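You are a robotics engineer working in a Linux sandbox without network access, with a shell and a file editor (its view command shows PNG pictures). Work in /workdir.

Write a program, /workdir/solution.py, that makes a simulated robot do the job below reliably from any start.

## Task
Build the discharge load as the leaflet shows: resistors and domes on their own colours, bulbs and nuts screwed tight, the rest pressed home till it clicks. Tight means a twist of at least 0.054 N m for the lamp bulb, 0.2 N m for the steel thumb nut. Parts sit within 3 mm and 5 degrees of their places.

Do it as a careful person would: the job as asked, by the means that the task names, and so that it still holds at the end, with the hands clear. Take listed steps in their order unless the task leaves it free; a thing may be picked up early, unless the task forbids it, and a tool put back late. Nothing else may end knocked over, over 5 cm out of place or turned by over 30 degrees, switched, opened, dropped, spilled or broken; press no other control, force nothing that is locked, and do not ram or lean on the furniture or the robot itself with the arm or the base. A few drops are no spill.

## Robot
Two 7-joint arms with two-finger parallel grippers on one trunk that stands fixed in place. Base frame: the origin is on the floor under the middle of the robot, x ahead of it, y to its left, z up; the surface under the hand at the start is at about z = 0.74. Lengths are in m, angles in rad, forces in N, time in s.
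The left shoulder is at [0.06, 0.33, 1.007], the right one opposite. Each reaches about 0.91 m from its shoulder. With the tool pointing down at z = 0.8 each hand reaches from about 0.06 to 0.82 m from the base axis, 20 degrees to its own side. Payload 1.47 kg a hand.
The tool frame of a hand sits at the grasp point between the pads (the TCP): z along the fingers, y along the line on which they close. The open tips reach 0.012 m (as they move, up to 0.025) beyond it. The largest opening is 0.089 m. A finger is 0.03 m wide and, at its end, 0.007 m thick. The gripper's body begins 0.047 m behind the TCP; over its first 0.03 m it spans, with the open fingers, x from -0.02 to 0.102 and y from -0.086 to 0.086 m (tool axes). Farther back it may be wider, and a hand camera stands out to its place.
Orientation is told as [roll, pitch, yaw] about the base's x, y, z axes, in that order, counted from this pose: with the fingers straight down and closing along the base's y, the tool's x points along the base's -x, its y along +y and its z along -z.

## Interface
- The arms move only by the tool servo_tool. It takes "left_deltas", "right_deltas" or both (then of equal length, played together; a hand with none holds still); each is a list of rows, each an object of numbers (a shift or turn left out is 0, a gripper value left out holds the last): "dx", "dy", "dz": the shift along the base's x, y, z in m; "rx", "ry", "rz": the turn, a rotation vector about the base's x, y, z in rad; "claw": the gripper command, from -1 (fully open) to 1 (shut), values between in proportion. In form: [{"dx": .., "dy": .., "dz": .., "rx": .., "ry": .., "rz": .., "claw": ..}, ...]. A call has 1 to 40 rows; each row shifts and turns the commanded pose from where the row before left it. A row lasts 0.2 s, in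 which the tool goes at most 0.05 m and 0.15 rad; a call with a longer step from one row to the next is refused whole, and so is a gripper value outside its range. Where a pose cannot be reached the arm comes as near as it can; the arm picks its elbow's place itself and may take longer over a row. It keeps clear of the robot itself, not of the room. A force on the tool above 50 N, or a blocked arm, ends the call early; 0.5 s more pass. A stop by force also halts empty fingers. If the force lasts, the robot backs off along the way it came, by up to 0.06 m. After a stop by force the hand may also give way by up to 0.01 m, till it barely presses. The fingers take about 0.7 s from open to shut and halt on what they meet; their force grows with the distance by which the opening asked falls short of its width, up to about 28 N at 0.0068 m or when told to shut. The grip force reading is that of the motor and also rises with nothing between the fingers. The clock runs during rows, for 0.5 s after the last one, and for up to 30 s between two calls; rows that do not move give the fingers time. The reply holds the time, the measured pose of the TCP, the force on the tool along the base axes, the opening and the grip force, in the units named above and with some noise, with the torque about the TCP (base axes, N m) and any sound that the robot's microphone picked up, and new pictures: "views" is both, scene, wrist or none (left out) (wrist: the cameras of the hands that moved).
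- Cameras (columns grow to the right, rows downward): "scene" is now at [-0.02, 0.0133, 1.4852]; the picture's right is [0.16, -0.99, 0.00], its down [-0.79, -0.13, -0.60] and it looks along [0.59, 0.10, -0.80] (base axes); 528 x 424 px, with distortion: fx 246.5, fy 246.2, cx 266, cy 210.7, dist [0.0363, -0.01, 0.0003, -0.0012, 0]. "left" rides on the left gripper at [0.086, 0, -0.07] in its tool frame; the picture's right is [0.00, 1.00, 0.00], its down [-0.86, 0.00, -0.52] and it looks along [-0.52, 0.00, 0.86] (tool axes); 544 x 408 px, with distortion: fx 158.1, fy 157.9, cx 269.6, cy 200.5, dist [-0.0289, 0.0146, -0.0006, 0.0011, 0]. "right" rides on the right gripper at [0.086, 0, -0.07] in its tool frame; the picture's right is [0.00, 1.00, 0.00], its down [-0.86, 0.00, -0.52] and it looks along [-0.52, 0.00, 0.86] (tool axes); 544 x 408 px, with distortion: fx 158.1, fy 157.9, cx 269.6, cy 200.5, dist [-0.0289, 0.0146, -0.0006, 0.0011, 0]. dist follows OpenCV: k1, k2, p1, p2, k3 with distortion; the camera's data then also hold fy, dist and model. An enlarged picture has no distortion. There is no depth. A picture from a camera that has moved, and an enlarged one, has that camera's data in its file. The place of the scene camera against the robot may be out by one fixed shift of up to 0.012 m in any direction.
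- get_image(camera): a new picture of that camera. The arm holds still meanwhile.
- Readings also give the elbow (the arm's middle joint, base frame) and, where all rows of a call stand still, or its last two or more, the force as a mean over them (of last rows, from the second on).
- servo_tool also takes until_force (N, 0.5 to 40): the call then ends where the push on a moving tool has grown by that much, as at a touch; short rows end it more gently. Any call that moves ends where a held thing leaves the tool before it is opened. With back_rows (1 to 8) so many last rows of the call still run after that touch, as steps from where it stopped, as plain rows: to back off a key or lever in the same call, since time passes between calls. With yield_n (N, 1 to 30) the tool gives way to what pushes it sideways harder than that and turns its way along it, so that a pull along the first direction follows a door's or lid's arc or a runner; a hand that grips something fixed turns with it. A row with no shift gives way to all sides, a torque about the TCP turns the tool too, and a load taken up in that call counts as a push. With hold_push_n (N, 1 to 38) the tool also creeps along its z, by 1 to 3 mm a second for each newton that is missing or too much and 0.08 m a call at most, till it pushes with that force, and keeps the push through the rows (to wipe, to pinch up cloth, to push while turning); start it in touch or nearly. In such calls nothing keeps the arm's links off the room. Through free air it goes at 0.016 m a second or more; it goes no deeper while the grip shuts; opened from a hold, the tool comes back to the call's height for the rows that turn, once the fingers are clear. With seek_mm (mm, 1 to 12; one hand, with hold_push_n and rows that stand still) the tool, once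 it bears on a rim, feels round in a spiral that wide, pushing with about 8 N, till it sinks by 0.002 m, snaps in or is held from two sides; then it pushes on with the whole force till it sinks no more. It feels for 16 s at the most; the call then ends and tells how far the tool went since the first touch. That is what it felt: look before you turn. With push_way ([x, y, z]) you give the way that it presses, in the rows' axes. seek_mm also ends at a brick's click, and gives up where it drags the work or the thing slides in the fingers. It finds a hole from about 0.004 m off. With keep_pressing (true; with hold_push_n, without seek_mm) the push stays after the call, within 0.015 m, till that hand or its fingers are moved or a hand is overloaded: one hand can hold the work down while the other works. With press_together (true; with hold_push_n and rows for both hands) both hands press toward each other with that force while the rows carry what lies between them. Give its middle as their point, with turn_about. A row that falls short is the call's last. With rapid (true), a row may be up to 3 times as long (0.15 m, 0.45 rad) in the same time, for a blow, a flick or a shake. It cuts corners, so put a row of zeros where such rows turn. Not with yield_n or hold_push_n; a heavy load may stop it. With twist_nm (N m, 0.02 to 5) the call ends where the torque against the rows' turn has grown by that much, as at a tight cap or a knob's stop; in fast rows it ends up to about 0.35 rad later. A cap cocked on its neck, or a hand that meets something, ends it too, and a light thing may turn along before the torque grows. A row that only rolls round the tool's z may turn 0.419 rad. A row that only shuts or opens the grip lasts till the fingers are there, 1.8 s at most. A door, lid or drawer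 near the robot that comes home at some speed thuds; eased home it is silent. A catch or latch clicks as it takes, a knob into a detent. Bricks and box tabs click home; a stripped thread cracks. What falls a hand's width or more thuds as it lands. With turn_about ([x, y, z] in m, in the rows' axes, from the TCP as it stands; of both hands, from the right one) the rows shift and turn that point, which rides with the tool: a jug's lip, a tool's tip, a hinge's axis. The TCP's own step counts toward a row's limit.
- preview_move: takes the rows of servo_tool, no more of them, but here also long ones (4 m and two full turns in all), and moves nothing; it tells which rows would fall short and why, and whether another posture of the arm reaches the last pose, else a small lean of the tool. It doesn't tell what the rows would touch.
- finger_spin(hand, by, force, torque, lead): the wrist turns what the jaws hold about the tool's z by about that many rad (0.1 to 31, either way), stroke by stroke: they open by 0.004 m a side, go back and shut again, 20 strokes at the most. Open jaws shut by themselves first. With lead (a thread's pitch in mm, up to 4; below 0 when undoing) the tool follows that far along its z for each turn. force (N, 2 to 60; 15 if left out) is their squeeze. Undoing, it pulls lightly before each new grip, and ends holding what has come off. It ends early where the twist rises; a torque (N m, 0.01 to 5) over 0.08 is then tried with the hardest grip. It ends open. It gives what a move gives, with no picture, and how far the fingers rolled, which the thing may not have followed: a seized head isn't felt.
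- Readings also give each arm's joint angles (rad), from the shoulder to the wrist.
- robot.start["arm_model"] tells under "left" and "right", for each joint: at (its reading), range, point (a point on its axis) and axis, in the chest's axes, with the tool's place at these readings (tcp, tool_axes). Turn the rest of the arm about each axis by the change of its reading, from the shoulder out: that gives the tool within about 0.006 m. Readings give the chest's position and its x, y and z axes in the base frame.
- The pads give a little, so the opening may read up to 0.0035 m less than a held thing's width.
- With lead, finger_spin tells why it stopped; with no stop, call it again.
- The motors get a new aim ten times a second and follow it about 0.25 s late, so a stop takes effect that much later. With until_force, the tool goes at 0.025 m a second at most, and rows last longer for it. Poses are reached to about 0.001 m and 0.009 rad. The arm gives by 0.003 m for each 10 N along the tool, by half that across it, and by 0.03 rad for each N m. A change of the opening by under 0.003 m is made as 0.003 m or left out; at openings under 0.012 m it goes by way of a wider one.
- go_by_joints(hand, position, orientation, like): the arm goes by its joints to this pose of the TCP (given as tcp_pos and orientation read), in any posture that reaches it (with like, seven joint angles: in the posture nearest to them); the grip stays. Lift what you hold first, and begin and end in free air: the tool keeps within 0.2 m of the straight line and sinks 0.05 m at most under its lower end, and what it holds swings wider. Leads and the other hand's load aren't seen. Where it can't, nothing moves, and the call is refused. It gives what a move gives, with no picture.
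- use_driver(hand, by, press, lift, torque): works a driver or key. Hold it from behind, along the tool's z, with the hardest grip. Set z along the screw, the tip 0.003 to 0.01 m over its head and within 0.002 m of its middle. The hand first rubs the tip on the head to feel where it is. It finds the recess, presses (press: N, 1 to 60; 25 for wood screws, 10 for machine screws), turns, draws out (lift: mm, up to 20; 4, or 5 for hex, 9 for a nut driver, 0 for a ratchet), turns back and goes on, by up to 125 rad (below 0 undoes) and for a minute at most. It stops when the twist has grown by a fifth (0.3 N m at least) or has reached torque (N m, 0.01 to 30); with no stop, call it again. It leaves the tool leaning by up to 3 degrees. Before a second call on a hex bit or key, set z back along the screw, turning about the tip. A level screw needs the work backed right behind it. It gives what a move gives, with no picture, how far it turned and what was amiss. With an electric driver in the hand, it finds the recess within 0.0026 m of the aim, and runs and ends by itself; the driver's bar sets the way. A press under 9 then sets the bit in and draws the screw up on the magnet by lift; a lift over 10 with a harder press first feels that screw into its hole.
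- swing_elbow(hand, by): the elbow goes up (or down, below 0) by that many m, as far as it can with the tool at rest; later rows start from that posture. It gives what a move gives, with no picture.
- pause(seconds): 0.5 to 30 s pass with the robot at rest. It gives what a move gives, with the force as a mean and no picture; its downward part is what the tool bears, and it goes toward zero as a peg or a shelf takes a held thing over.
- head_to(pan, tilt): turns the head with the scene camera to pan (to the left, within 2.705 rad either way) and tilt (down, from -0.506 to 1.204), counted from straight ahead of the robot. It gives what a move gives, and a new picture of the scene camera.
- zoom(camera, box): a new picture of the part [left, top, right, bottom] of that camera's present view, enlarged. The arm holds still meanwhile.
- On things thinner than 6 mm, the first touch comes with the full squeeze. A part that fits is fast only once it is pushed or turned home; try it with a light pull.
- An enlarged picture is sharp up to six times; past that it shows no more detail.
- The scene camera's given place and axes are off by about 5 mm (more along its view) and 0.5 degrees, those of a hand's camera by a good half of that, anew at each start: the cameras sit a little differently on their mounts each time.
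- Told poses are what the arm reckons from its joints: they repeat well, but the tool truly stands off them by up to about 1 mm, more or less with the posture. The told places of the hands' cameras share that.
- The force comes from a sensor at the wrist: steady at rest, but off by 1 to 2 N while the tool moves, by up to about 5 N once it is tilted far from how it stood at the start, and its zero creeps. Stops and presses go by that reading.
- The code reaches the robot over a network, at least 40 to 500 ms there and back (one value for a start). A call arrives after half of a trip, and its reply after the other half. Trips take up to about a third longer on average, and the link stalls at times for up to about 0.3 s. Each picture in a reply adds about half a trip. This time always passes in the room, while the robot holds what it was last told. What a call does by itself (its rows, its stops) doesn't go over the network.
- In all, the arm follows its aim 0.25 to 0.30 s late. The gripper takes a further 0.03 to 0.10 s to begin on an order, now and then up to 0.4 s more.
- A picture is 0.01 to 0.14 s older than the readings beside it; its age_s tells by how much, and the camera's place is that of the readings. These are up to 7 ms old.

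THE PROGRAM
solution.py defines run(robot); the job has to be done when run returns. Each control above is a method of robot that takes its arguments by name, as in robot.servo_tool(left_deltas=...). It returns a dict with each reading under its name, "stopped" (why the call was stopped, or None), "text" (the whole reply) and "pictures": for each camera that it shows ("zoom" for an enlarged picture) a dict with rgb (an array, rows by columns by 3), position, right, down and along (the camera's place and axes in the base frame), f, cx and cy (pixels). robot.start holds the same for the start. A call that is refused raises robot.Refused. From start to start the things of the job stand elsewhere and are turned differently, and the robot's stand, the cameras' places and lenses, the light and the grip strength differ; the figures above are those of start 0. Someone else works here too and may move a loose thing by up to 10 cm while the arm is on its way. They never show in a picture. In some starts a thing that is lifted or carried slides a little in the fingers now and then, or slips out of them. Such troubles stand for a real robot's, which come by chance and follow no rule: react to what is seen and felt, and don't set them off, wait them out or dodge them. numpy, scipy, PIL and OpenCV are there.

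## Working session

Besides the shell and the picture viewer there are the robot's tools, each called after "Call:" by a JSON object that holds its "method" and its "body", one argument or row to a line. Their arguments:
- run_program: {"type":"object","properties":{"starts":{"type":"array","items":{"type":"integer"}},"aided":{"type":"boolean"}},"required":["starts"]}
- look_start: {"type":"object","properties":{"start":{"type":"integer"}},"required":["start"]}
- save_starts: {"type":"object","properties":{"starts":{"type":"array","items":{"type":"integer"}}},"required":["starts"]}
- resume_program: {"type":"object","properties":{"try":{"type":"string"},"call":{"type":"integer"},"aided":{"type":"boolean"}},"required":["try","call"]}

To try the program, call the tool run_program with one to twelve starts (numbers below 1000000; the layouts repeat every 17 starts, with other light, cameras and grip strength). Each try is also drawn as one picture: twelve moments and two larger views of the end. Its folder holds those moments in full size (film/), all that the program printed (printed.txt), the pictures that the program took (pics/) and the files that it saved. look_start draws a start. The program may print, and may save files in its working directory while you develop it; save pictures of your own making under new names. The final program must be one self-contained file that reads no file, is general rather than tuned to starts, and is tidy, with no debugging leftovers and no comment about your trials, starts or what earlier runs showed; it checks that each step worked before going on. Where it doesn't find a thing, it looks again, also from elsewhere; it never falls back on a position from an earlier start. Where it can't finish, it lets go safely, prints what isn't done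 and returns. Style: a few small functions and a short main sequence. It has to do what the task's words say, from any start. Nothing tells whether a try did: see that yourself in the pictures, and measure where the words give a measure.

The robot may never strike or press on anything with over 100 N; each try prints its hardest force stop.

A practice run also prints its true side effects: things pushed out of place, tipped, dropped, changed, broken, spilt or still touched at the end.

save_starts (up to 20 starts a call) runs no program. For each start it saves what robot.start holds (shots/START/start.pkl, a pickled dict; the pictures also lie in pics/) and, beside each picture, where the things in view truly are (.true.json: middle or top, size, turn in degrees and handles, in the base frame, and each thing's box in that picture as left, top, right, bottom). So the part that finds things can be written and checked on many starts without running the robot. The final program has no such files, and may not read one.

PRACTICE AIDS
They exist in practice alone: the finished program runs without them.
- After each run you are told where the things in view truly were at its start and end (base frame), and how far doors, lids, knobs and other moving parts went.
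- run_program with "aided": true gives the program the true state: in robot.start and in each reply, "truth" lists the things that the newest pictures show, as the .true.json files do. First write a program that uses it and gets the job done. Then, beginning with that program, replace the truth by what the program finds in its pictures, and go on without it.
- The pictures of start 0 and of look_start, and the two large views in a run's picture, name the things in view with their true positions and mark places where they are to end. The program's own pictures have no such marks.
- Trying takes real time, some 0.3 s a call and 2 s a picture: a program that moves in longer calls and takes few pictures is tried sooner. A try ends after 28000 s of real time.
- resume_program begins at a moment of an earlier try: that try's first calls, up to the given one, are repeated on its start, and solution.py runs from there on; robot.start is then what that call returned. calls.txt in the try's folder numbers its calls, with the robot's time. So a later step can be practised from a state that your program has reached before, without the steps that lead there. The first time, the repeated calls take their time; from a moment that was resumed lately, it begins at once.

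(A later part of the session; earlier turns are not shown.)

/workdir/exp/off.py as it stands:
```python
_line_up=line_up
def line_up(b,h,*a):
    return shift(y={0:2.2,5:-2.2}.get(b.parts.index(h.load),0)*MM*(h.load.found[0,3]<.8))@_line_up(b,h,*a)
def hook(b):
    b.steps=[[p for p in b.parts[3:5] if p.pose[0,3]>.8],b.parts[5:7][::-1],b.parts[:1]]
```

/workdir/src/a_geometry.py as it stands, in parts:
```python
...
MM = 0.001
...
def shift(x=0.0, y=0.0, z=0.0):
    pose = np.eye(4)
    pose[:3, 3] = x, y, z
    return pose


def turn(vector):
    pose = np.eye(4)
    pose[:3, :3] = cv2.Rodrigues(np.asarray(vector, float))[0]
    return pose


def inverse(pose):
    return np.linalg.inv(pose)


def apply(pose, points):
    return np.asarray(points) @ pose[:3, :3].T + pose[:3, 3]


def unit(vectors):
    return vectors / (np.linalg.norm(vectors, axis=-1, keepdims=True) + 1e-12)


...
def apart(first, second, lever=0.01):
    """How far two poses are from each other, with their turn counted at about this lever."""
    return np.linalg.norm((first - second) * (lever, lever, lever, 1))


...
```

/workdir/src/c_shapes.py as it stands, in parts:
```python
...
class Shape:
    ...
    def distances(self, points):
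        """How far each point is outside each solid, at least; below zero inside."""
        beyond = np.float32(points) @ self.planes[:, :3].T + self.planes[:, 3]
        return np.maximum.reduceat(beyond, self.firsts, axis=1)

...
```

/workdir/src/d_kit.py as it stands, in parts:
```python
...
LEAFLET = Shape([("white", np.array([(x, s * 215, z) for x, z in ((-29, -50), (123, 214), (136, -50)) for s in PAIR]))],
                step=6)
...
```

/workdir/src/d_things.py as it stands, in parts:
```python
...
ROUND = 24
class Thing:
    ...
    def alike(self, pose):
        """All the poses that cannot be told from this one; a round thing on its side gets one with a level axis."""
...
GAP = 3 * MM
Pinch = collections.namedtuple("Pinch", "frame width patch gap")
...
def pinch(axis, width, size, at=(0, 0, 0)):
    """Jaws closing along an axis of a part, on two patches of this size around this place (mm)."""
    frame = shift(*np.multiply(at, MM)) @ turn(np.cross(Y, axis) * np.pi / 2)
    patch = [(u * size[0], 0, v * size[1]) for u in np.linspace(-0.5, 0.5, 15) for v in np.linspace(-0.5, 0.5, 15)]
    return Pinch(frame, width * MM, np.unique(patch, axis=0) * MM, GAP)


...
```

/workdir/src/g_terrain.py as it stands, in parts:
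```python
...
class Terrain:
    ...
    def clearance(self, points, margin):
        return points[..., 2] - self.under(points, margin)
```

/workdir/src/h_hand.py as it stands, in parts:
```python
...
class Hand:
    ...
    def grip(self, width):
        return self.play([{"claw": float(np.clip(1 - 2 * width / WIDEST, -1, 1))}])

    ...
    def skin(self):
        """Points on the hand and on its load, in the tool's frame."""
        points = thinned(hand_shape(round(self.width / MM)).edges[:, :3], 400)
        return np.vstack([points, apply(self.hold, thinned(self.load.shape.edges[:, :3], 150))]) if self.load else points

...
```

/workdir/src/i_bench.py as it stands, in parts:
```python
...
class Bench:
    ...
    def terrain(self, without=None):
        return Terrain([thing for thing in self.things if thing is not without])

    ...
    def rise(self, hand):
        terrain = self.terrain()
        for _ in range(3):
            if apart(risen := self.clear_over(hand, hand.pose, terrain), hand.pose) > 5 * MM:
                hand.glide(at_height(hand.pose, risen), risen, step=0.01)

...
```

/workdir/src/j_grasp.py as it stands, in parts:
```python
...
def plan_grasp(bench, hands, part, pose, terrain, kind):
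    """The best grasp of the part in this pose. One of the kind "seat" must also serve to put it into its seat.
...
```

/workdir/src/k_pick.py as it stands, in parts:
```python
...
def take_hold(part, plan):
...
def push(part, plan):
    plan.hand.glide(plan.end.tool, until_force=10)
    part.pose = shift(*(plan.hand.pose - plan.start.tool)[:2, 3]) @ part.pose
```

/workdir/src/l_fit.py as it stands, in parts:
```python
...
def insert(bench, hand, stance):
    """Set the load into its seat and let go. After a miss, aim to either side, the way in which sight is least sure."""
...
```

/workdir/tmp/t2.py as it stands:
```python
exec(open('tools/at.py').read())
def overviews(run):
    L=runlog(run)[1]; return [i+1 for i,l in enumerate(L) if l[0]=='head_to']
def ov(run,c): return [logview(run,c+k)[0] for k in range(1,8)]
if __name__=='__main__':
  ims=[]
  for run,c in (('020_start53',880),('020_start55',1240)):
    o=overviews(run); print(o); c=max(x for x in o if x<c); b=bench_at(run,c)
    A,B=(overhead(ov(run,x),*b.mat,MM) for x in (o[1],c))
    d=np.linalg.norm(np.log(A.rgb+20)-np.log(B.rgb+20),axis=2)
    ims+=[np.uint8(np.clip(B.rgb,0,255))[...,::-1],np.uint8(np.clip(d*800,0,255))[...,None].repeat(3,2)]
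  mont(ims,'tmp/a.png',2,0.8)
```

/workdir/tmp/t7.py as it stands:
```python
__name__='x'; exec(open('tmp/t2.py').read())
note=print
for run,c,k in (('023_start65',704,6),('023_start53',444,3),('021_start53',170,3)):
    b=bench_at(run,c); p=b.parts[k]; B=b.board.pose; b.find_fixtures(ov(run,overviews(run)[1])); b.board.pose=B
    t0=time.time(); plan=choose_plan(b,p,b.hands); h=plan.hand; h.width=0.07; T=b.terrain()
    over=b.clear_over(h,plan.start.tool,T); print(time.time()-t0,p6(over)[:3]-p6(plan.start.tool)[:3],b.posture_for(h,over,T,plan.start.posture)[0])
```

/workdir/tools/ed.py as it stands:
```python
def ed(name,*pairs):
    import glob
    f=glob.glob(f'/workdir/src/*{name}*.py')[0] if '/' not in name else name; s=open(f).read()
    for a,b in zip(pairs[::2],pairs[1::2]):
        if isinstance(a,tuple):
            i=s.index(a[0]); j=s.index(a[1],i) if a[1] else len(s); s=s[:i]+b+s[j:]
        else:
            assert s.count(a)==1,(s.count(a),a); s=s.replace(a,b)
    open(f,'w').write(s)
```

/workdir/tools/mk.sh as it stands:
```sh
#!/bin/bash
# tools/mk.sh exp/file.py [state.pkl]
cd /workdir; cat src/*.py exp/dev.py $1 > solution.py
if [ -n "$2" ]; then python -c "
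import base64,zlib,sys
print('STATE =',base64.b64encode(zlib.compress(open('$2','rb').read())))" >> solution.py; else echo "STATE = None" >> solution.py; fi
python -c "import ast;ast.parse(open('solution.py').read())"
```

```bash
cd /workdir; for r in 024_start53 024_start65; do python tools/b.py $r | cut -c1-200; done
```

```text
  File "solution.py", line 1853, in run
    try: main(Logged(robot))
         ~~~~^^^^^^^^^^^^^^^
  File "solution.py", line 1785, in run
    bench.get_ready()
    ~~~~~~~~~~~~~~~^^
  File "solution.py", line 1827, in _get_ready
    else: _ready(b)
          ~~~~~~^^^
  File "solution.py", line 1166, in get_ready
    views = self.overview()
  File "solution.py", line 1059, in overview
    self.park(hand)
    ~~~~~~~~~^^^^^^
  File "solution.py", line 1052, in park
    self.travel(hand, PARKED[hand.name])
    ~~~~~~~~~~~^^^^^^^^^^^^^^^^^^^^^^^^^
  File "solution.py", line 1047, in travel
    if not self.reaches(hand, pose, near):
           ~~~~~~~~~~~~^^^^^^^^^^^^^^^^^^
  File "solution.py", line 1031, in reaches
    self.rise(hand)
    ~~~~~~~~~^^^^^^
  File "solution.py", line 1025, in rise
    if apart(risen := self.clear_over(hand, hand.pose, terrain), hand.pose) > 5 * MM:
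                      ~~~~~~~~~~~~~~~^^^^^^^^^^^^^^^^^^^^^^^^^^
  File "solution.py", line 1017, in clear_over
    skin, away = hand.skin(), unit((pose - self.leaflet.pose @ shift(0.1))[:2, 3])
                                           ~~~~~~~~~~~~~~~~~~^~~~~~~~~~~~
ValueError: matmul: Input operand 0 does not have enough dimensions (has 0, gufunc core with signature (n?,k),(k,m?)->(n?,m?) requires 1)

real time 1.2654 in calls 0.9139

  File "solution.py", line 1853, in run
    try: main(Logged(robot))
         ~~~~^^^^^^^^^^^^^^^
  File "solution.py", line 1785, in run
    bench.get_ready()
    ~~~~~~~~~~~~~~~^^
  File "solution.py", line 1827, in _get_ready
    else: _ready(b)
          ~~~~~~^^^
  File "solution.py", line 1166, in get_ready
    views = self.overview()
  File "solution.py", line 1059, in overview
    self.park(hand)
    ~~~~~~~~~^^^^^^
  File "solution.py", line 1052, in park
    self.travel(hand, PARKED[hand.name])
    ~~~~~~~~~~~^^^^^^^^^^^^^^^^^^^^^^^^^
  File "solution.py", line 1047, in travel
    if not self.reaches(hand, pose, near):
           ~~~~~~~~~~~~^^^^^^^^^^^^^^^^^^
  File "solution.py", line 1031, in reaches
    self.rise(hand)
    ~~~~~~~~~^^^^^^
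  File "solution.py", line 1025, in rise
    if apart(risen := self.clear_over(hand, hand.pose, terrain), hand.pose) > 5 * MM:
                      ~~~~~~~~~~~~~~~^^^^^^^^^^^^^^^^^^^^^^^^^^
  File "solution.py", line 1017, in clear_over
    skin, away = hand.skin(), unit((pose - self.leaflet.pose @ shift(0.1))[:2, 3])
                                           ~~~~~~~~~~~~~~~~~~^~~~~~~~~~~~
ValueError: matmul: Input operand 0 does not have enough dimensions (has 0, gufunc core with signature (n?,k),(k,m?)->(n?,m?) requires 1)

real time 1.3406 in calls 1.0033
```

```bash
cd /workdir && cat > tmp/e.py <<'EOF'
import sys; sys.path.insert(0,'tools')
from ed import ed
ed('j_grasp','(-0.36, 0, 0.36), (-0.8, -0.45, 0.45, 0.8)','(-0.42, 0, 0.42), (-0.85, -0.45, 0.45, 0.85)')
ed('i_bench',('        skin, away = hand.skin()','    def rise('),'''        skin, leaflet = hand.skin(), self.leaflet.pose
        if leaflet is not None:
            gap = LEAFLET.distances(apply(inverse(leaflet) @ pose, skin)).min()
            pose = shift(*max(0, 0.028 - gap) * unit((pose - leaflet @ shift(0.1))[:2, 3])) @ pose
        return shift(z=max(0, 0.035 - terrain.clearance(apply(pose, skin), 20).min())) @ pose

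''')
EOF
python tmp/e.py; python tmp/t7.py; tools/mk.sh exp/off.py
```

```text
plan fuse aside 12.7 r w14+12.2 tilt 49/49 skew 0.17 hold [  7. -15.  46.]
18.90397548675537 [ -5.52 -24.96  36.08] 0.13885612443472675
plan bulb aside 10.4 r w22+12.2 tilt 57/57 skew 0.17 hold [-18.   2.  11.]
13.40929388999939 [  1.62 -23.64  55.  ] 0.12882513087997127
plan bulb aside 10.4 r w22+12.2 tilt 57/57 skew 0.17 hold [-18.   2.  11.]
13.628926277160645 [  1.76 -25.13  54.82] 0.1303199315640058
```

Call:
{"method": "run_program", "body": {
  "starts": [53,65],
  "aided": true
}}

```text
start 53: the program ran to its end; ended at 823 s after 371 calls; force stops 0; side effects: none; picture: runs/025_start53/film.png
truly, at the start (base frame, m): fan bridge middle [0.687, 0.252, 0.761], turned -87.0 degrees; green power resistor middle [0.396, 0.148, 0.753], turned -168.0 degrees; brown power resistor middle [0.421, 0.065, 0.749], turned -156.0 degrees; blue power resistor middle [0.465, 0.419, 0.749], turned -6.0 degrees; cooling fan middle [0.477, 0.339, 0.752], turned 1.0 degrees; fan guard middle [0.614, 0.406, 0.748], turned 46.0 degrees; cartridge fuse middle [0.436, -0.216, 0.747], turned 148.0 degrees; lamp bulb middle [0.373, -0.349, 0.751], turned -156.0 degrees; red lamp dome middle [0.719, -0.466, 0.758], turned -96.0 degrees; link plug middle [0.628, -0.405, 0.754], turned 119.0 degrees; steel thumb nut middle [0.726, -0.328, 0.746], turned 105.0 degrees; cartridge fuse middle [0.662, -0.352, 0.747], turned -53.0 degrees; lamp bulb middle [0.9, -0.31, 0.751], turned -98.0 degrees; green lamp dome middle [0.808, -0.444, 0.758], turned -58.0 degrees; link plug middle [0.623, -0.266, 0.75], turned -77.0 degrees; steel thumb nut middle [0.737, -0.375, 0.746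], turned -169.0 degrees
truly, at the end (base frame, m): fan bridge middle [0.687, 0.252, 0.761], turned -87.0 degrees; green power resistor middle [0.637, 0.022, 0.779], turned 90.0 degrees; brown power resistor middle [0.421, 0.065, 0.749], turned -156.0 degrees; blue power resistor middle [0.465, 0.419, 0.749], turned -6.0 degrees; cooling fan middle [0.477, 0.339, 0.752], turned 1.0 degrees; fan guard middle [0.614, 0.406, 0.748], turned 46.0 degrees; cartridge fuse middle [0.584, -0.125, 0.78], turned 90.0 degrees; lamp bulb middle [0.373, -0.349, 0.751], turned -156.0 degrees; red lamp dome middle [0.719, -0.466, 0.758], turned -96.0 degrees; link plug middle [0.628, -0.405, 0.754], turned 119.0 degrees; steel thumb nut middle [0.726, -0.328, 0.746], turned 105.0 degrees; cartridge fuse middle [0.554, -0.125, 0.78], turned -90.0 degrees; lamp bulb middle [0.647, -0.105, 0.794], turned -120.0 degrees; green lamp dome middle [0.808, -0.444, 0.758], turned -58.0 degrees; link plug middle [0.623, -0.266, 0.75], turned -77.0 degrees; steel thumb nut middle [0.737, -0.375, 0.746], turned -169.0 degrees

start 65: the program ran to its end; ended at 1081 s after 423 calls; force stops 0; side effects: none; picture: runs/025_start65/film.png
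truly, at the start (base frame, m): fan bridge middle [0.704, 0.304, 0.761], turned -99.0 degrees; green power resistor middle [0.439, 0.22, 0.749], turned -113.0 degrees; brown power resistor middle [0.582, 0.352, 0.749], turned -177.0 degrees; blue power resistor middle [0.471, 0.469, 0.749], turned 90.0 degrees; cooling fan middle [0.431, 0.367, 0.752], turned -2.0 degrees; fan guard middle [0.643, 0.479, 0.748], turned 72.0 degrees; cartridge fuse middle [0.445, 0.043, 0.747], turned 173.0 degrees; lamp bulb middle [0.596, -0.388, 0.759], turned -99.0 degrees; red lamp dome middle [0.677, -0.232, 0.758], turned 88.0 degrees; link plug middle [0.381, -0.191, 0.746], turned 133.0 degrees; steel thumb nut middle [0.744, -0.274, 0.746], turned -149.0 degrees; cartridge fuse middle [0.894, -0.231, 0.747], turned -33.0 degrees; lamp bulb middle [0.897, -0.276, 0.751], turned -120.0 degrees; green lamp dome middle [0.67, -0.562, 0.758], turned 169.0 degrees; link plug middle [0.745, -0.432, 0.746], turned 109.0 degrees; steel thumb nut middle [0.713, -0.361, 0.746], turned -154.0 degrees
truly, at the end (base frame, m): fan bridge middle [0.704, 0.304, 0.761], turned -99.0 degrees; green power resistor middle [0.439, 0.22, 0.749], turned -113.0 degrees; brown power resistor middle [0.582, 0.352, 0.749], turned -177.0 degrees; blue power resistor middle [0.471, 0.469, 0.749], turned 90.0 degrees; cooling fan middle [0.431, 0.367, 0.752], turned -2.0 degrees; fan guard middle [0.643, 0.479, 0.748], turned 72.0 degrees; cartridge fuse middle [0.584, -0.075, 0.781], turned 90.0 degrees; lamp bulb middle [0.596, -0.388, 0.759], turned -99.0 degrees; red lamp dome middle [0.677, -0.232, 0.758], turned 88.0 degrees; link plug middle [0.381, -0.191, 0.746], turned 133.0 degrees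; steel thumb nut middle [0.744, -0.274, 0.746], turned -149.0 degrees; cartridge fuse middle [0.894, -0.231, 0.747], turned -33.0 degrees; lamp bulb middle [0.647, -0.055, 0.794], turned -121.0 degrees; green lamp dome middle [0.67, -0.562, 0.758], turned 169.0 degrees; link plug middle [0.745, -0.432, 0.746], turned 109.0 degrees; steel thumb nut middle [0.713, -0.361, 0.746], turned -154.0 degrees
Stopped (fuse: the fingers did not get hold of it). Not fitted: green resistor, brown resistor, blue resistor, bulb, fuse, relay, link plug, link plug, red dome, green dome, fuse cover, fan bridge, thumb nut, thumb nut, fan, fan guard
```

```bash
cd /workdir; for r in 025_start53 025_start65; do python tools/b.py $r | cut -c1-200 | tail -22; done
```

```text
61 bulb 3: aside10.4r R0.62/d3 aside10.4r !the fingers did not get hold of 
78 bulb 3: aside10.8r R0.54/d2 aside9.6r R0.55/d3 aside7.9r R0.57/d2 aside10.4r R0.53/d3 aside8.7r !it does not keep still
101 bulb 3: aside10.0r R0.57/d3 aside10.3r !the fingers did not get hold of 
119 bulb 3: aside10.0r R0.61/d3 aside7.3r R0.58/d2
147 bulb 3: push5.5l R0.58/d2 push5.5l
163 bulb 3: seat4.9r nw seat5.0r R0.76/d2 seat5.1r t8.2 I7.8/0.78 sp sp sp sp I-0.5/0.84
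208 fuse 6: seat4.4r R0.58/d1 seat4.7r R0.55/d1 t5.1 I0.6/0.75 *snap TP I-1.3/0.74
248 fuse 5: seat3.2r seat3.2r R0.53/d1 seat3.2r t6.8 I8.2/0.69 TP I5.9/0.62 TP I5.8/0.59 TP I6./0.60 !it does not go home
299 fuse 5: seat4.3r R0.53/d2 seat5.1r t5.3 *snap I-0.5/0.73
326 green resistor 0: seat1.2l R0.63/d1 seat0.8l t8.8 t6.3 *snap I-0.6/0.66
real time 824.7007 in calls 538.2786

62 bulb 3: aside8.8r R0.64/d2 aside7.0r R0.67/d1
87 bulb 3: seat4.7r nw R0.71/d1 seat4.7r t8.1 I7.4/0.79 sp sp sp I-0.9/0.87
131 fuse 6: aside12.6r R0.65/d1 aside12.7r !the fingers did not get hold of 
147 fuse 6: aside13.7r R0.65/d1 aside13.1r !the fingers did not get hold of 
162 fuse 6: aside12.9r R0.57/d2 aside13.4r !the fingers did not get hold of 
181 fuse 6: aside14.0r R0.66/d1 aside12.8r !the fingers did not get hold of 
196 fuse 5: seat3.2r R0.57/d0 seat3.2r t6.6 I7.8/0.73 TP I5.6/0.57 TP I5.8/0.60 TP I5.7/0.60 !it does not go home
250 fuse 5: seat3.7r R0.52/d1 seat4.1r t5.3 *snap I0.5/0.70
279 fuse 6: aside14.5r R0.69/d1 aside15.1r !the fingers did not get hold of 
296 fuse 6: aside13.5r R0.59/d1 aside15.4r R0.59/d1 !the fingers did not get hold of 
320 fuse 6: aside14.6r R0.65/d1 aside15.1r !the fingers did not get hold of 
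337 fuse 6: aside14.4r R0.66/d1 aside14.3r !the fingers did not get hold of 
352 fuse 6: aside15.3r R0.59/d1 aside14.0r !the fingers did not get hold of 
371 fuse 6: aside14.1r R0.64/d1 aside13.8r !the fingers did not get hold of 
386 fuse 6: aside14.6r R0.66/d1 aside15.3r !the fingers did not get hold of 
401 fuse 6: aside15.5r R0.64/d1 aside15.6r !the fingers did not get hold of 
real time 1112.2654 in calls 616.97
```

```bash
cd /workdir && awk -F'[][]' '$2>=61 && $2<=165' runs/025_start53/notes.txt | cut -c1-110 | grep "plan\|width\|refined\|aside"; grep width runs/025_start65/notes.txt | cut -d' ' -f3 | tr '\n' ' '; cat > tmp/e.py <<'EOF'
import sys; sys.path.insert(0,'tools')
from ed import ed
ed('j_grasp',('    for along, swing in itertools','def plan_grasp('),'''    for along, swing in itertools.product((-0.33, 0, 0.33), (-0.85, -0.45, 0.45, 0.85) * (part.fold == ROUND)):
        frame = side.frame @ shift(*along * length) @ turn(swing * np.cross(Y, unit(length)))
        yield Pinch(frame, side.width, side.patch * 0.012 / length.max(), (2 + 12 * abs(swing)) * MM)


''','    side = part.pinches[0]\n','    side = part.pinches[0]\n    length = np.ptp(side.patch, axis=0)\n')
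EOF
python tmp/e.py; python tmp/t7.py
```

```text
[61] plan bulb aside 10.4 r w22+12.2 tilt 57/57 skew 0.17 hold [-18.   2.  11.]
[73] refined bulb [ 902.8 -310.7  750.7  -63.2   73.1   63.2] [0.61 0.71 0.62 0.72 0.71] TRUE p bulb d=[-2.8  
[73] plan bulb aside 10.4 r w22+12.2 tilt 45/45 skew 0.00 hold [-16.   7.  12.]
[76] width 0.028 0.022
[78] plan bulb aside 10.8 r w22+12.2 tilt 60/60 skew 0.00 hold [-12.   2.  13.]
[88] refined bulb [ 900.1 -313.6  751.1  -52.6   78.3   52.9] [0.51 0.63 0.54 0.66 0.52] TRUE p bulb d=[-2.1 -
[88] plan bulb aside 9.6 r w22+12.2 tilt 45/45 skew -0.00 hold [-14.   2.  13.]
[91] refined bulb [ 899.9 -314.3  753.4  -56.7   77.9   49.2] [0.5  0.59 0.55 0.64 0.52] TRUE p bulb d=[-1.9  
[91] plan bulb aside 7.9 r w14+3.0 tilt -32/-32 skew -0.50 hold [-20.   0.  28.]
[96] refined bulb [ 900.1 -313.5  750.8  -54.9   75.6   50. ] [0.57 0.66 0.57 0.66 0.52] TRUE p bulb d=[-2.1 -
[96] plan bulb aside 10.4 r w22+12.2 tilt 45/45 skew -0.01 hold [-14.   2.  13.]
[101] refined bulb [ 899.9 -314.2  753.5  -49.6   83.1   57.1] [0.49 0.58 0.53 0.63 0.52] TRUE p bulb d=[-1.9 
[101] plan bulb aside 8.7 r w14+3.0 tilt 51/51 skew 0.50 hold [-1.  0. 32.]
[101] plan bulb aside 10.0 r w22+12.2 tilt 44/44 skew 0.02 hold [-10.   2.  14.]
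[114] refined bulb [ 900.3 -313.6  751.9  -48.4   82.    57.3] [0.55 0.61 0.57 0.64 0.53] TRUE p bulb d=[-2.3 
[114] plan bulb aside 10.3 r w22+12.2 tilt 45/45 skew -0.00 hold [-10.   2.  16.]
[117] width 0.0276 0.022
[119] plan bulb aside 10.0 r w22+12.2 tilt 45/45 skew -0.00 hold [-10.   2.  16.]
[133] refined bulb [ 896.9 -318.3  752.9  -32.3   89.3   42.3] [0.57 0.69 0.61 0.73 0.46] TRUE p bulb d=[-1.9 
[133] plan bulb aside 7.3 r w14+3.0 tilt 45/45 skew 0.26 hold [ 3.  0. 32.]
[136] refined bulb [ 897.1 -318.   752.3  -41.4   83.6   32.5] [0.55 0.6  0.58 0.64 0.46] TRUE p bulb d=[-2.1 
[139] width 0.0136 0.0135
[139] aside [(np.float64(5.7), [430.0, -50.0]), (np.float64(5.0), [360.0, -50.0]), (np.float64(5.4), [340.0, -
[147] plan bulb push 5.5 l w0+0.0 tilt 0/0 skew 0.00 hold [ 0. 10. 21.] stroke [-35.2  19.1   0. ]
[159] refined bulb [359.6 -55.3 751.5   2.3 -90.3   1.9] [0.57 0.67 0.58 0.68 0.79] TRUE p bulb d=[-0.6  1.3 -
[159] plan bulb push 5.5 l w0+0.0 tilt 0/0 skew 0.00 hold [ 0. 10. 21.] stroke [-35.9  17.5   0. ]
[163] plan bulb seat 4.9 r w22+3.0 tilt -30/60 skew -0.00 hold [-4. -0. 25.]
0.0132 0.0216 0.0 0.0 0.0 0.0 0.0507 0.0141 0.0 0.0 0.0 0.0 0.0 0.0 0.0 0.0 plan fuse aside 16.6 r w14+12.2 tilt 42/42 skew -0.17 hold [-12.   0.  26.]
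17.13916850090027 [ -4.36 -34.35  31.66] 0.09644211150313703
plan bulb aside 10.3 r w22+12.2 tilt 42/42 skew 0.17 hold [-14.   3.  19.]
13.941250562667847 [  1.63 -28.53  53.28] 0.14232120264714954
plan bulb aside 10.4 r w22+12.2 tilt 45/45 skew -0.01 hold [-14.   3.  14.]
11.741107940673828 [  1.59 -22.22  50.09] 0.14482980879784058
```

```bash
cd /workdir && cat > tmp/e.py <<'EOF'
import sys; sys.path.insert(0,'tools')
from ed import ed
ed('k_pick','    if abs(hand.width + MM - plan.pinch.width) > 4 * MM:','    if not -5 * MM < hand.width - plan.pinch.width < max(GAP, plan.pinch.gap):',
'hand.grip(max(hand.width, plan.pinch.width) + 2 * GAP)','hand.grip(max(hand.width + 2 * GAP, plan.pinch.width + 2 * plan.pinch.gap))',
'    hand.load, hand.held_width, hand.hold = part, hand.width, inverse(hand.pose) @ plan.start.part\n',
'    hand.load, hand.held_width = part, min(hand.width, plan.pinch.width)\n    hand.hold = inverse(hand.pose) @ plan.start.part\n',
'        if not again or min(apart(alike, before) for alike in part.alike(pose)) > 2 * MM:','        if min(apart(alike, before) for alike in part.alike(pose)) >= again * 2 * MM:')
ed('l_fit','''        if plan.kind == "push":
            part.misses = 0
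            return push(part, plan)
        take_hold(part, plan)
        if plan.kind == "seat":
            insert(bench, plan.hand, plan.end)
''','''        (push if plan.kind == "push" else take_hold)(part, plan)
        if plan.kind == "seat":
            insert(bench, plan.hand, plan.end)
        else:
            part.misses = 0
''')
EOF
python tmp/e.py; cat > exp/off.py <<'EOF'
def hook(b):
    b.steps=[[p for p in b.parts[3:7] if p.pose[0,3]>.8]]
EOF
tools/mk.sh exp/off.py
```

```text
(no output)
```

Call:
{"method": "run_program", "body": {
  "starts": [53,65],
  "aided": true
}}

```text
start 53: the program ran to its end; ended at 350 s after 141 calls; force stops 0; side effects: none; picture: runs/026_start53/film.png
truly, at the start (base frame, m): fan bridge middle [0.687, 0.252, 0.761], turned -87.0 degrees; green power resistor middle [0.396, 0.148, 0.753], turned -168.0 degrees; brown power resistor middle [0.421, 0.065, 0.749], turned -156.0 degrees; blue power resistor middle [0.465, 0.419, 0.749], turned -6.0 degrees; cooling fan middle [0.477, 0.339, 0.752], turned 1.0 degrees; fan guard middle [0.614, 0.406, 0.748], turned 46.0 degrees; cartridge fuse middle [0.436, -0.216, 0.747], turned 148.0 degrees; lamp bulb middle [0.373, -0.349, 0.751], turned -156.0 degrees; red lamp dome middle [0.719, -0.466, 0.758], turned -96.0 degrees; link plug middle [0.628, -0.405, 0.754], turned 119.0 degrees; steel thumb nut middle [0.726, -0.328, 0.746], turned 105.0 degrees; cartridge fuse middle [0.662, -0.352, 0.747], turned -53.0 degrees; lamp bulb middle [0.9, -0.31, 0.751], turned -98.0 degrees; green lamp dome middle [0.808, -0.444, 0.758], turned -58.0 degrees; link plug middle [0.623, -0.266, 0.75], turned -77.0 degrees; steel thumb nut middle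 [0.737, -0.375, 0.746], turned -169.0 degrees
truly, at the end (base frame, m): fan bridge middle [0.687, 0.252, 0.761], turned -87.0 degrees; green power resistor middle [0.396, 0.148, 0.753], turned -168.0 degrees; brown power resistor middle [0.421, 0.065, 0.749], turned -156.0 degrees; blue power resistor middle [0.465, 0.419, 0.749], turned -6.0 degrees; cooling fan middle [0.477, 0.339, 0.752], turned 1.0 degrees; fan guard middle [0.614, 0.406, 0.748], turned 46.0 degrees; cartridge fuse middle [0.436, -0.216, 0.747], turned 148.0 degrees; lamp bulb middle [0.373, -0.349, 0.751], turned -156.0 degrees; red lamp dome middle [0.719, -0.466, 0.758], turned -96.0 degrees; link plug middle [0.628, -0.405, 0.754], turned 119.0 degrees; steel thumb nut middle [0.726, -0.328, 0.746], turned 105.0 degrees; cartridge fuse middle [0.662, -0.352, 0.747], turned -53.0 degrees; lamp bulb middle [0.647, -0.105, 0.794], turned -99.0 degrees; green lamp dome middle [0.808, -0.444, 0.758], turned -58.0 degrees; link plug middle [0.623, -0.266, 0.75], turned -77.0 degrees; steel thumb nut middle [0.737, -0.375, 0.746], turned -169.0 degrees

start 65: the program ran to its end; ended at 450 s after 186 calls; force stops 0; side effects: none; picture: runs/026_start65/film.png
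truly, at the start (base frame, m): fan bridge middle [0.704, 0.304, 0.761], turned -99.0 degrees; green power resistor middle [0.439, 0.22, 0.749], turned -113.0 degrees; brown power resistor middle [0.582, 0.352, 0.749], turned -177.0 degrees; blue power resistor middle [0.471, 0.469, 0.749], turned 90.0 degrees; cooling fan middle [0.431, 0.367, 0.752], turned -2.0 degrees; fan guard middle [0.643, 0.479, 0.748], turned 72.0 degrees; cartridge fuse middle [0.445, 0.043, 0.747], turned 173.0 degrees; lamp bulb middle [0.596, -0.388, 0.759], turned -99.0 degrees; red lamp dome middle [0.677, -0.232, 0.758], turned 88.0 degrees; link plug middle [0.381, -0.191, 0.746], turned 133.0 degrees; steel thumb nut middle [0.744, -0.274, 0.746], turned -149.0 degrees; cartridge fuse middle [0.894, -0.231, 0.747], turned -33.0 degrees; lamp bulb middle [0.897, -0.276, 0.751], turned -120.0 degrees; green lamp dome middle [0.67, -0.562, 0.758], turned 169.0 degrees; link plug middle [0.745, -0.432, 0.746], turned 109.0 degrees; steel thumb nut middle [0.713, -0.361, 0.746], turned -154.0 degrees
truly, at the end (base frame, m): fan bridge middle [0.704, 0.304, 0.761], turned -99.0 degrees; green power resistor middle [0.439, 0.22, 0.749], turned -113.0 degrees; brown power resistor middle [0.582, 0.352, 0.749], turned -177.0 degrees; blue power resistor middle [0.471, 0.469, 0.749], turned 90.0 degrees; cooling fan middle [0.431, 0.367, 0.752], turned -2.0 degrees; fan guard middle [0.643, 0.479, 0.748], turned 72.0 degrees; cartridge fuse middle [0.445, 0.043, 0.747], turned 173.0 degrees; lamp bulb middle [0.596, -0.388, 0.759], turned -99.0 degrees; red lamp dome middle [0.677, -0.232, 0.758], turned 88.0 degrees; link plug middle [0.381, -0.191, 0.746], turned 133.0 degrees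; steel thumb nut middle [0.744, -0.274, 0.746], turned -149.0 degrees; cartridge fuse middle [0.554, -0.075, 0.78], turned 90.0 degrees; lamp bulb middle [0.647, -0.055, 0.794], turned -98.0 degrees; green lamp dome middle [0.67, -0.562, 0.758], turned 169.0 degrees; link plug middle [0.745, -0.432, 0.746], turned 109.0 degrees; steel thumb nut middle [0.713, -0.361, 0.746], turned -154.0 degrees
```

```bash
cd /workdir; for r in 026_start53 026_start65; do python tools/b.py $r | cut -c1-200 | tail -22; grep -B2 width runs/$r/notes.txt | grep "plan\|width" | cut -c1-100; done
```

```text
61 bulb 3: aside10.6r R0.65/d3 aside9.2r R0.40/d2
89 bulb 3: seat4.7r nw R0.72/d3 seat5.0r R0.41/d3 t10.7 I7.6/0.77 sp sp sp I-0.6/0.89
real time 333.2632 in calls 228.2089
[81] width 0.0136 0.0135
[109] width 0.0216 0.022

62 bulb 3: aside8.8r R0.65/d2 aside6.9r R0.59/d2
87 bulb 3: seat4.8r R0.72/d2 seat4.8r t7.2 I7.3/0.81 sp sp sp I-0.8/0.86
131 fuse 6: aside16.5r R0.62/d1 aside16.6r !the fingers did not get hold of 
148 fuse 6: aside17.0r R0.63/d3 seat15.6r R0.63/d2 t3.7 *snap I-0.7/0.73
real time 431.1455 in calls 282.9123
[80] width 0.0132 0.0135
[98] plan bulb seat 4.8 r w22+3.0 tilt -30/60 skew 0.00 hold [-4. -0. 27.]
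[101] width 0.0216 0.022
[142] plan fuse aside 16.6 r w14+12.2 tilt 42/42 skew -0.17 hold [-12.   0.  26.]
[145] width 0.0 0.0141
[164] width 0.0135 0.0141
```

```bash
cd /workdir && tools/mk.sh exp/full.py && wc -l src/*.py solution.py && cat exp/dev.py && cat tools/mk.sh
```

```text
    73 src/a_geometry.py
    59 src/b_arm.py
   124 src/c_shapes.py
    38 src/d_hand.py
    91 src/d_kit.py
   119 src/d_things.py
   164 src/e_view.py
   133 src/f_find.py
    35 src/g_terrain.py
    96 src/h_hand.py
   244 src/i_bench.py
   183 src/j_grasp.py
   123 src/k_pick.py
   229 src/l_fit.py
    81 src/m_job.py
  1868 solution.py
  3660 total


import pickle, time, traceback, base64, zlib, os
LOG = []
def p6(T): return np.r_[T[:3,3]*1000,Rotation.from_matrix(T[:3,:3]).as_rotvec()/DEG].round(1)
def note(*a):
    with open('notes.txt', 'a') as f: print(f'[{len(LOG)}]', *[round(float(x),4) if isinstance(x,float) else x for x in a], file=f)
def show(views, items, k=1):
    ims=[]
    for view in views:
        im=np.ascontiguousarray(np.clip(view.rgb*(0.6+0.4*view.open[...,None]),0,255).astype(np.uint8)[...,::-1])
        for shape,pose in items:
            p,n=view.outline(shape,pose)
            for a in view.project(apply(pose,p)): cv2.circle(im,(int(a[0]*16),int(a[1]*16)),8,(255,0,255),-1,cv2.LINE_AA,4)
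        ims.append(im)
    cv2.imwrite(f'v{len(LOG):04d}.jpg',np.hstack(ims),[1,92])
def desc(p):
    if p.hand is None: return 'NONE'
    f=lambda T:f'{angle(T[:3,2],-Z)/DEG*np.sign(T[2,0]+1e-6):.0f}'
    return f'{p.kind} {p.cost:.1f} {p.hand.name[0]} w{p.pinch.width*1000:.0f}+{p.pinch.gap*1000:.1f} tilt {f(p.start.tool)}/{f(p.end.tool)} skew {p.start.tool[2,1]:.2f} hold {p6(inverse(p.start.tool)@p.start.part)[:3].round()}'+(f' stroke {p6(p.end.tool)[:3]-p6(p.start.tool)[:3]}' if p.kind=='push' else '')
def where(tag, hand, target, r):
    note(tag, p6(shift(*-target[:3,3]) @ hand.pose @ hand.hold @ inverse(target) @ shift(*target[:3,3])), hand.force, hand.torque, hand.width, '|', *[f'{k[-12:]}={v}' for k,v in r.items() if k not in hand.robot.start and k!='pictures' and 'allow' not in k and 'mean' not in k and 'so far' not in k and 'stopped' not in k])
def save(b):
    st=dict(mat=b.mat,sc=b.scene_correction,things=[{k:v for k,v in t.__dict__.items() if k in ('pose','fixed','found','placed','clicked')} for t in b.things],hands=[(h.mount,h.correction,h.lens,h.load and b.things.index(h.load),h.hold,h.lift[2]) for h in b.hands])
    pickle.dump(st,open(f'state{len(LOG):04d}.pkl','wb'))
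def restore(b,st):
    b.mat=st['mat']; b.scene_correction=st['sc']
    for t,d in zip(b.things,st['things']): t.__dict__.update(d)
    for h,(h.mount,h.correction,h.lens,l,h.hold,lift) in zip(b.hands,st['hands']): h.load=l and b.things[l]; h.set_lift(lift)
_ready=Bench.get_ready
def _get_ready(b):
    if STATE:
        restore(b,pickle.loads(zlib.decompress(base64.b64decode(STATE))))
        for h in b.hands: h.note(b.robot.start)
        if not any(h.load for h in b.hands): b.first_survey=b.survey(b.overview(),*b.mat,MM)
    else: _ready(b)
    note('lost', [t.name for t in b.things if t.pose is None]); hook(b)
Bench.get_ready=_get_ready
def hook(b): pass
main=run
np.set_printoptions(precision=4, suppress=True, linewidth=200)
class Logged:
    def __init__(self, robot):
        self.r = robot; self.start = robot.start; self.Refused = robot.Refused
    def __getattr__(self, name):
        def call(**kw):
            t = time.time()
            try: r = getattr(self.r, name)(**kw)
            except self.Refused as e:
                LOG.append((name, kw, {}, time.time() - t)); note('REFUSED', name, str(e)[:300]); raise
            s = {k: v for k, v in r.items() if k != 'pictures'}
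            s['pictures'] = {c: {k: v for k, v in p.items() if k != 'rgb'} for c, p in r.get('pictures', {}).items()}
            LOG.append((name, kw, s, time.time() - t))
            if r.get('stopped') and 'as much as was asked' not in r['stopped']: note('stopped:', name, r['stopped'][:200])
            if r.get('heard'): note('heard:', name, r['heard'])
            for k in r:
                if 'out of reach' in k: note('SHORT', k, str(r[k])[:100])
            return r
        return call
def run(robot):
    t = time.time()
    try: main(Logged(robot))
    except Exception: note(traceback.format_exc()); print(traceback.format_exc()[-600:])
    finally:
        note('real time', time.time() - t, 'in calls', sum(l[3] for l in LOG))
        pickle.dump((robot.start, LOG), open('log.pkl', 'wb'))
def tr(pose):
    for l in LOG[::-1]:
        t=l[2].get('truth')
        if t:
            t=t['things'] if isinstance(t,dict) else t
            t=[x for x in t if 'centre' in x]
            x=min(t,key=lambda x:np.linalg.norm(x['centre']-pose[:3,3]))
            return f"TRUE {x['name'][-6:]} d={((x['centre']-pose[:3,3])*1000).round(1)} tilt {x.get('tilt')} yaw {x.get('yaw')} own {angle(pose[:3,2],Z)/DEG:.0f}"
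        if l[0]=='zoom': return ''
#!/bin/bash
# tools/mk.sh exp/file.py [state.pkl]
cd /workdir; cat src/*.py exp/dev.py $1 > solution.py
if [ -n "$2" ]; then python -c "
import base64,zlib,sys
print('STATE =',base64.b64encode(zlib.compress(open('$2','rb').read())))" >> solution.py; else echo "STATE = None" >> solution.py; fi
python -c "import ast;ast.parse(open('solution.py').read())"
```

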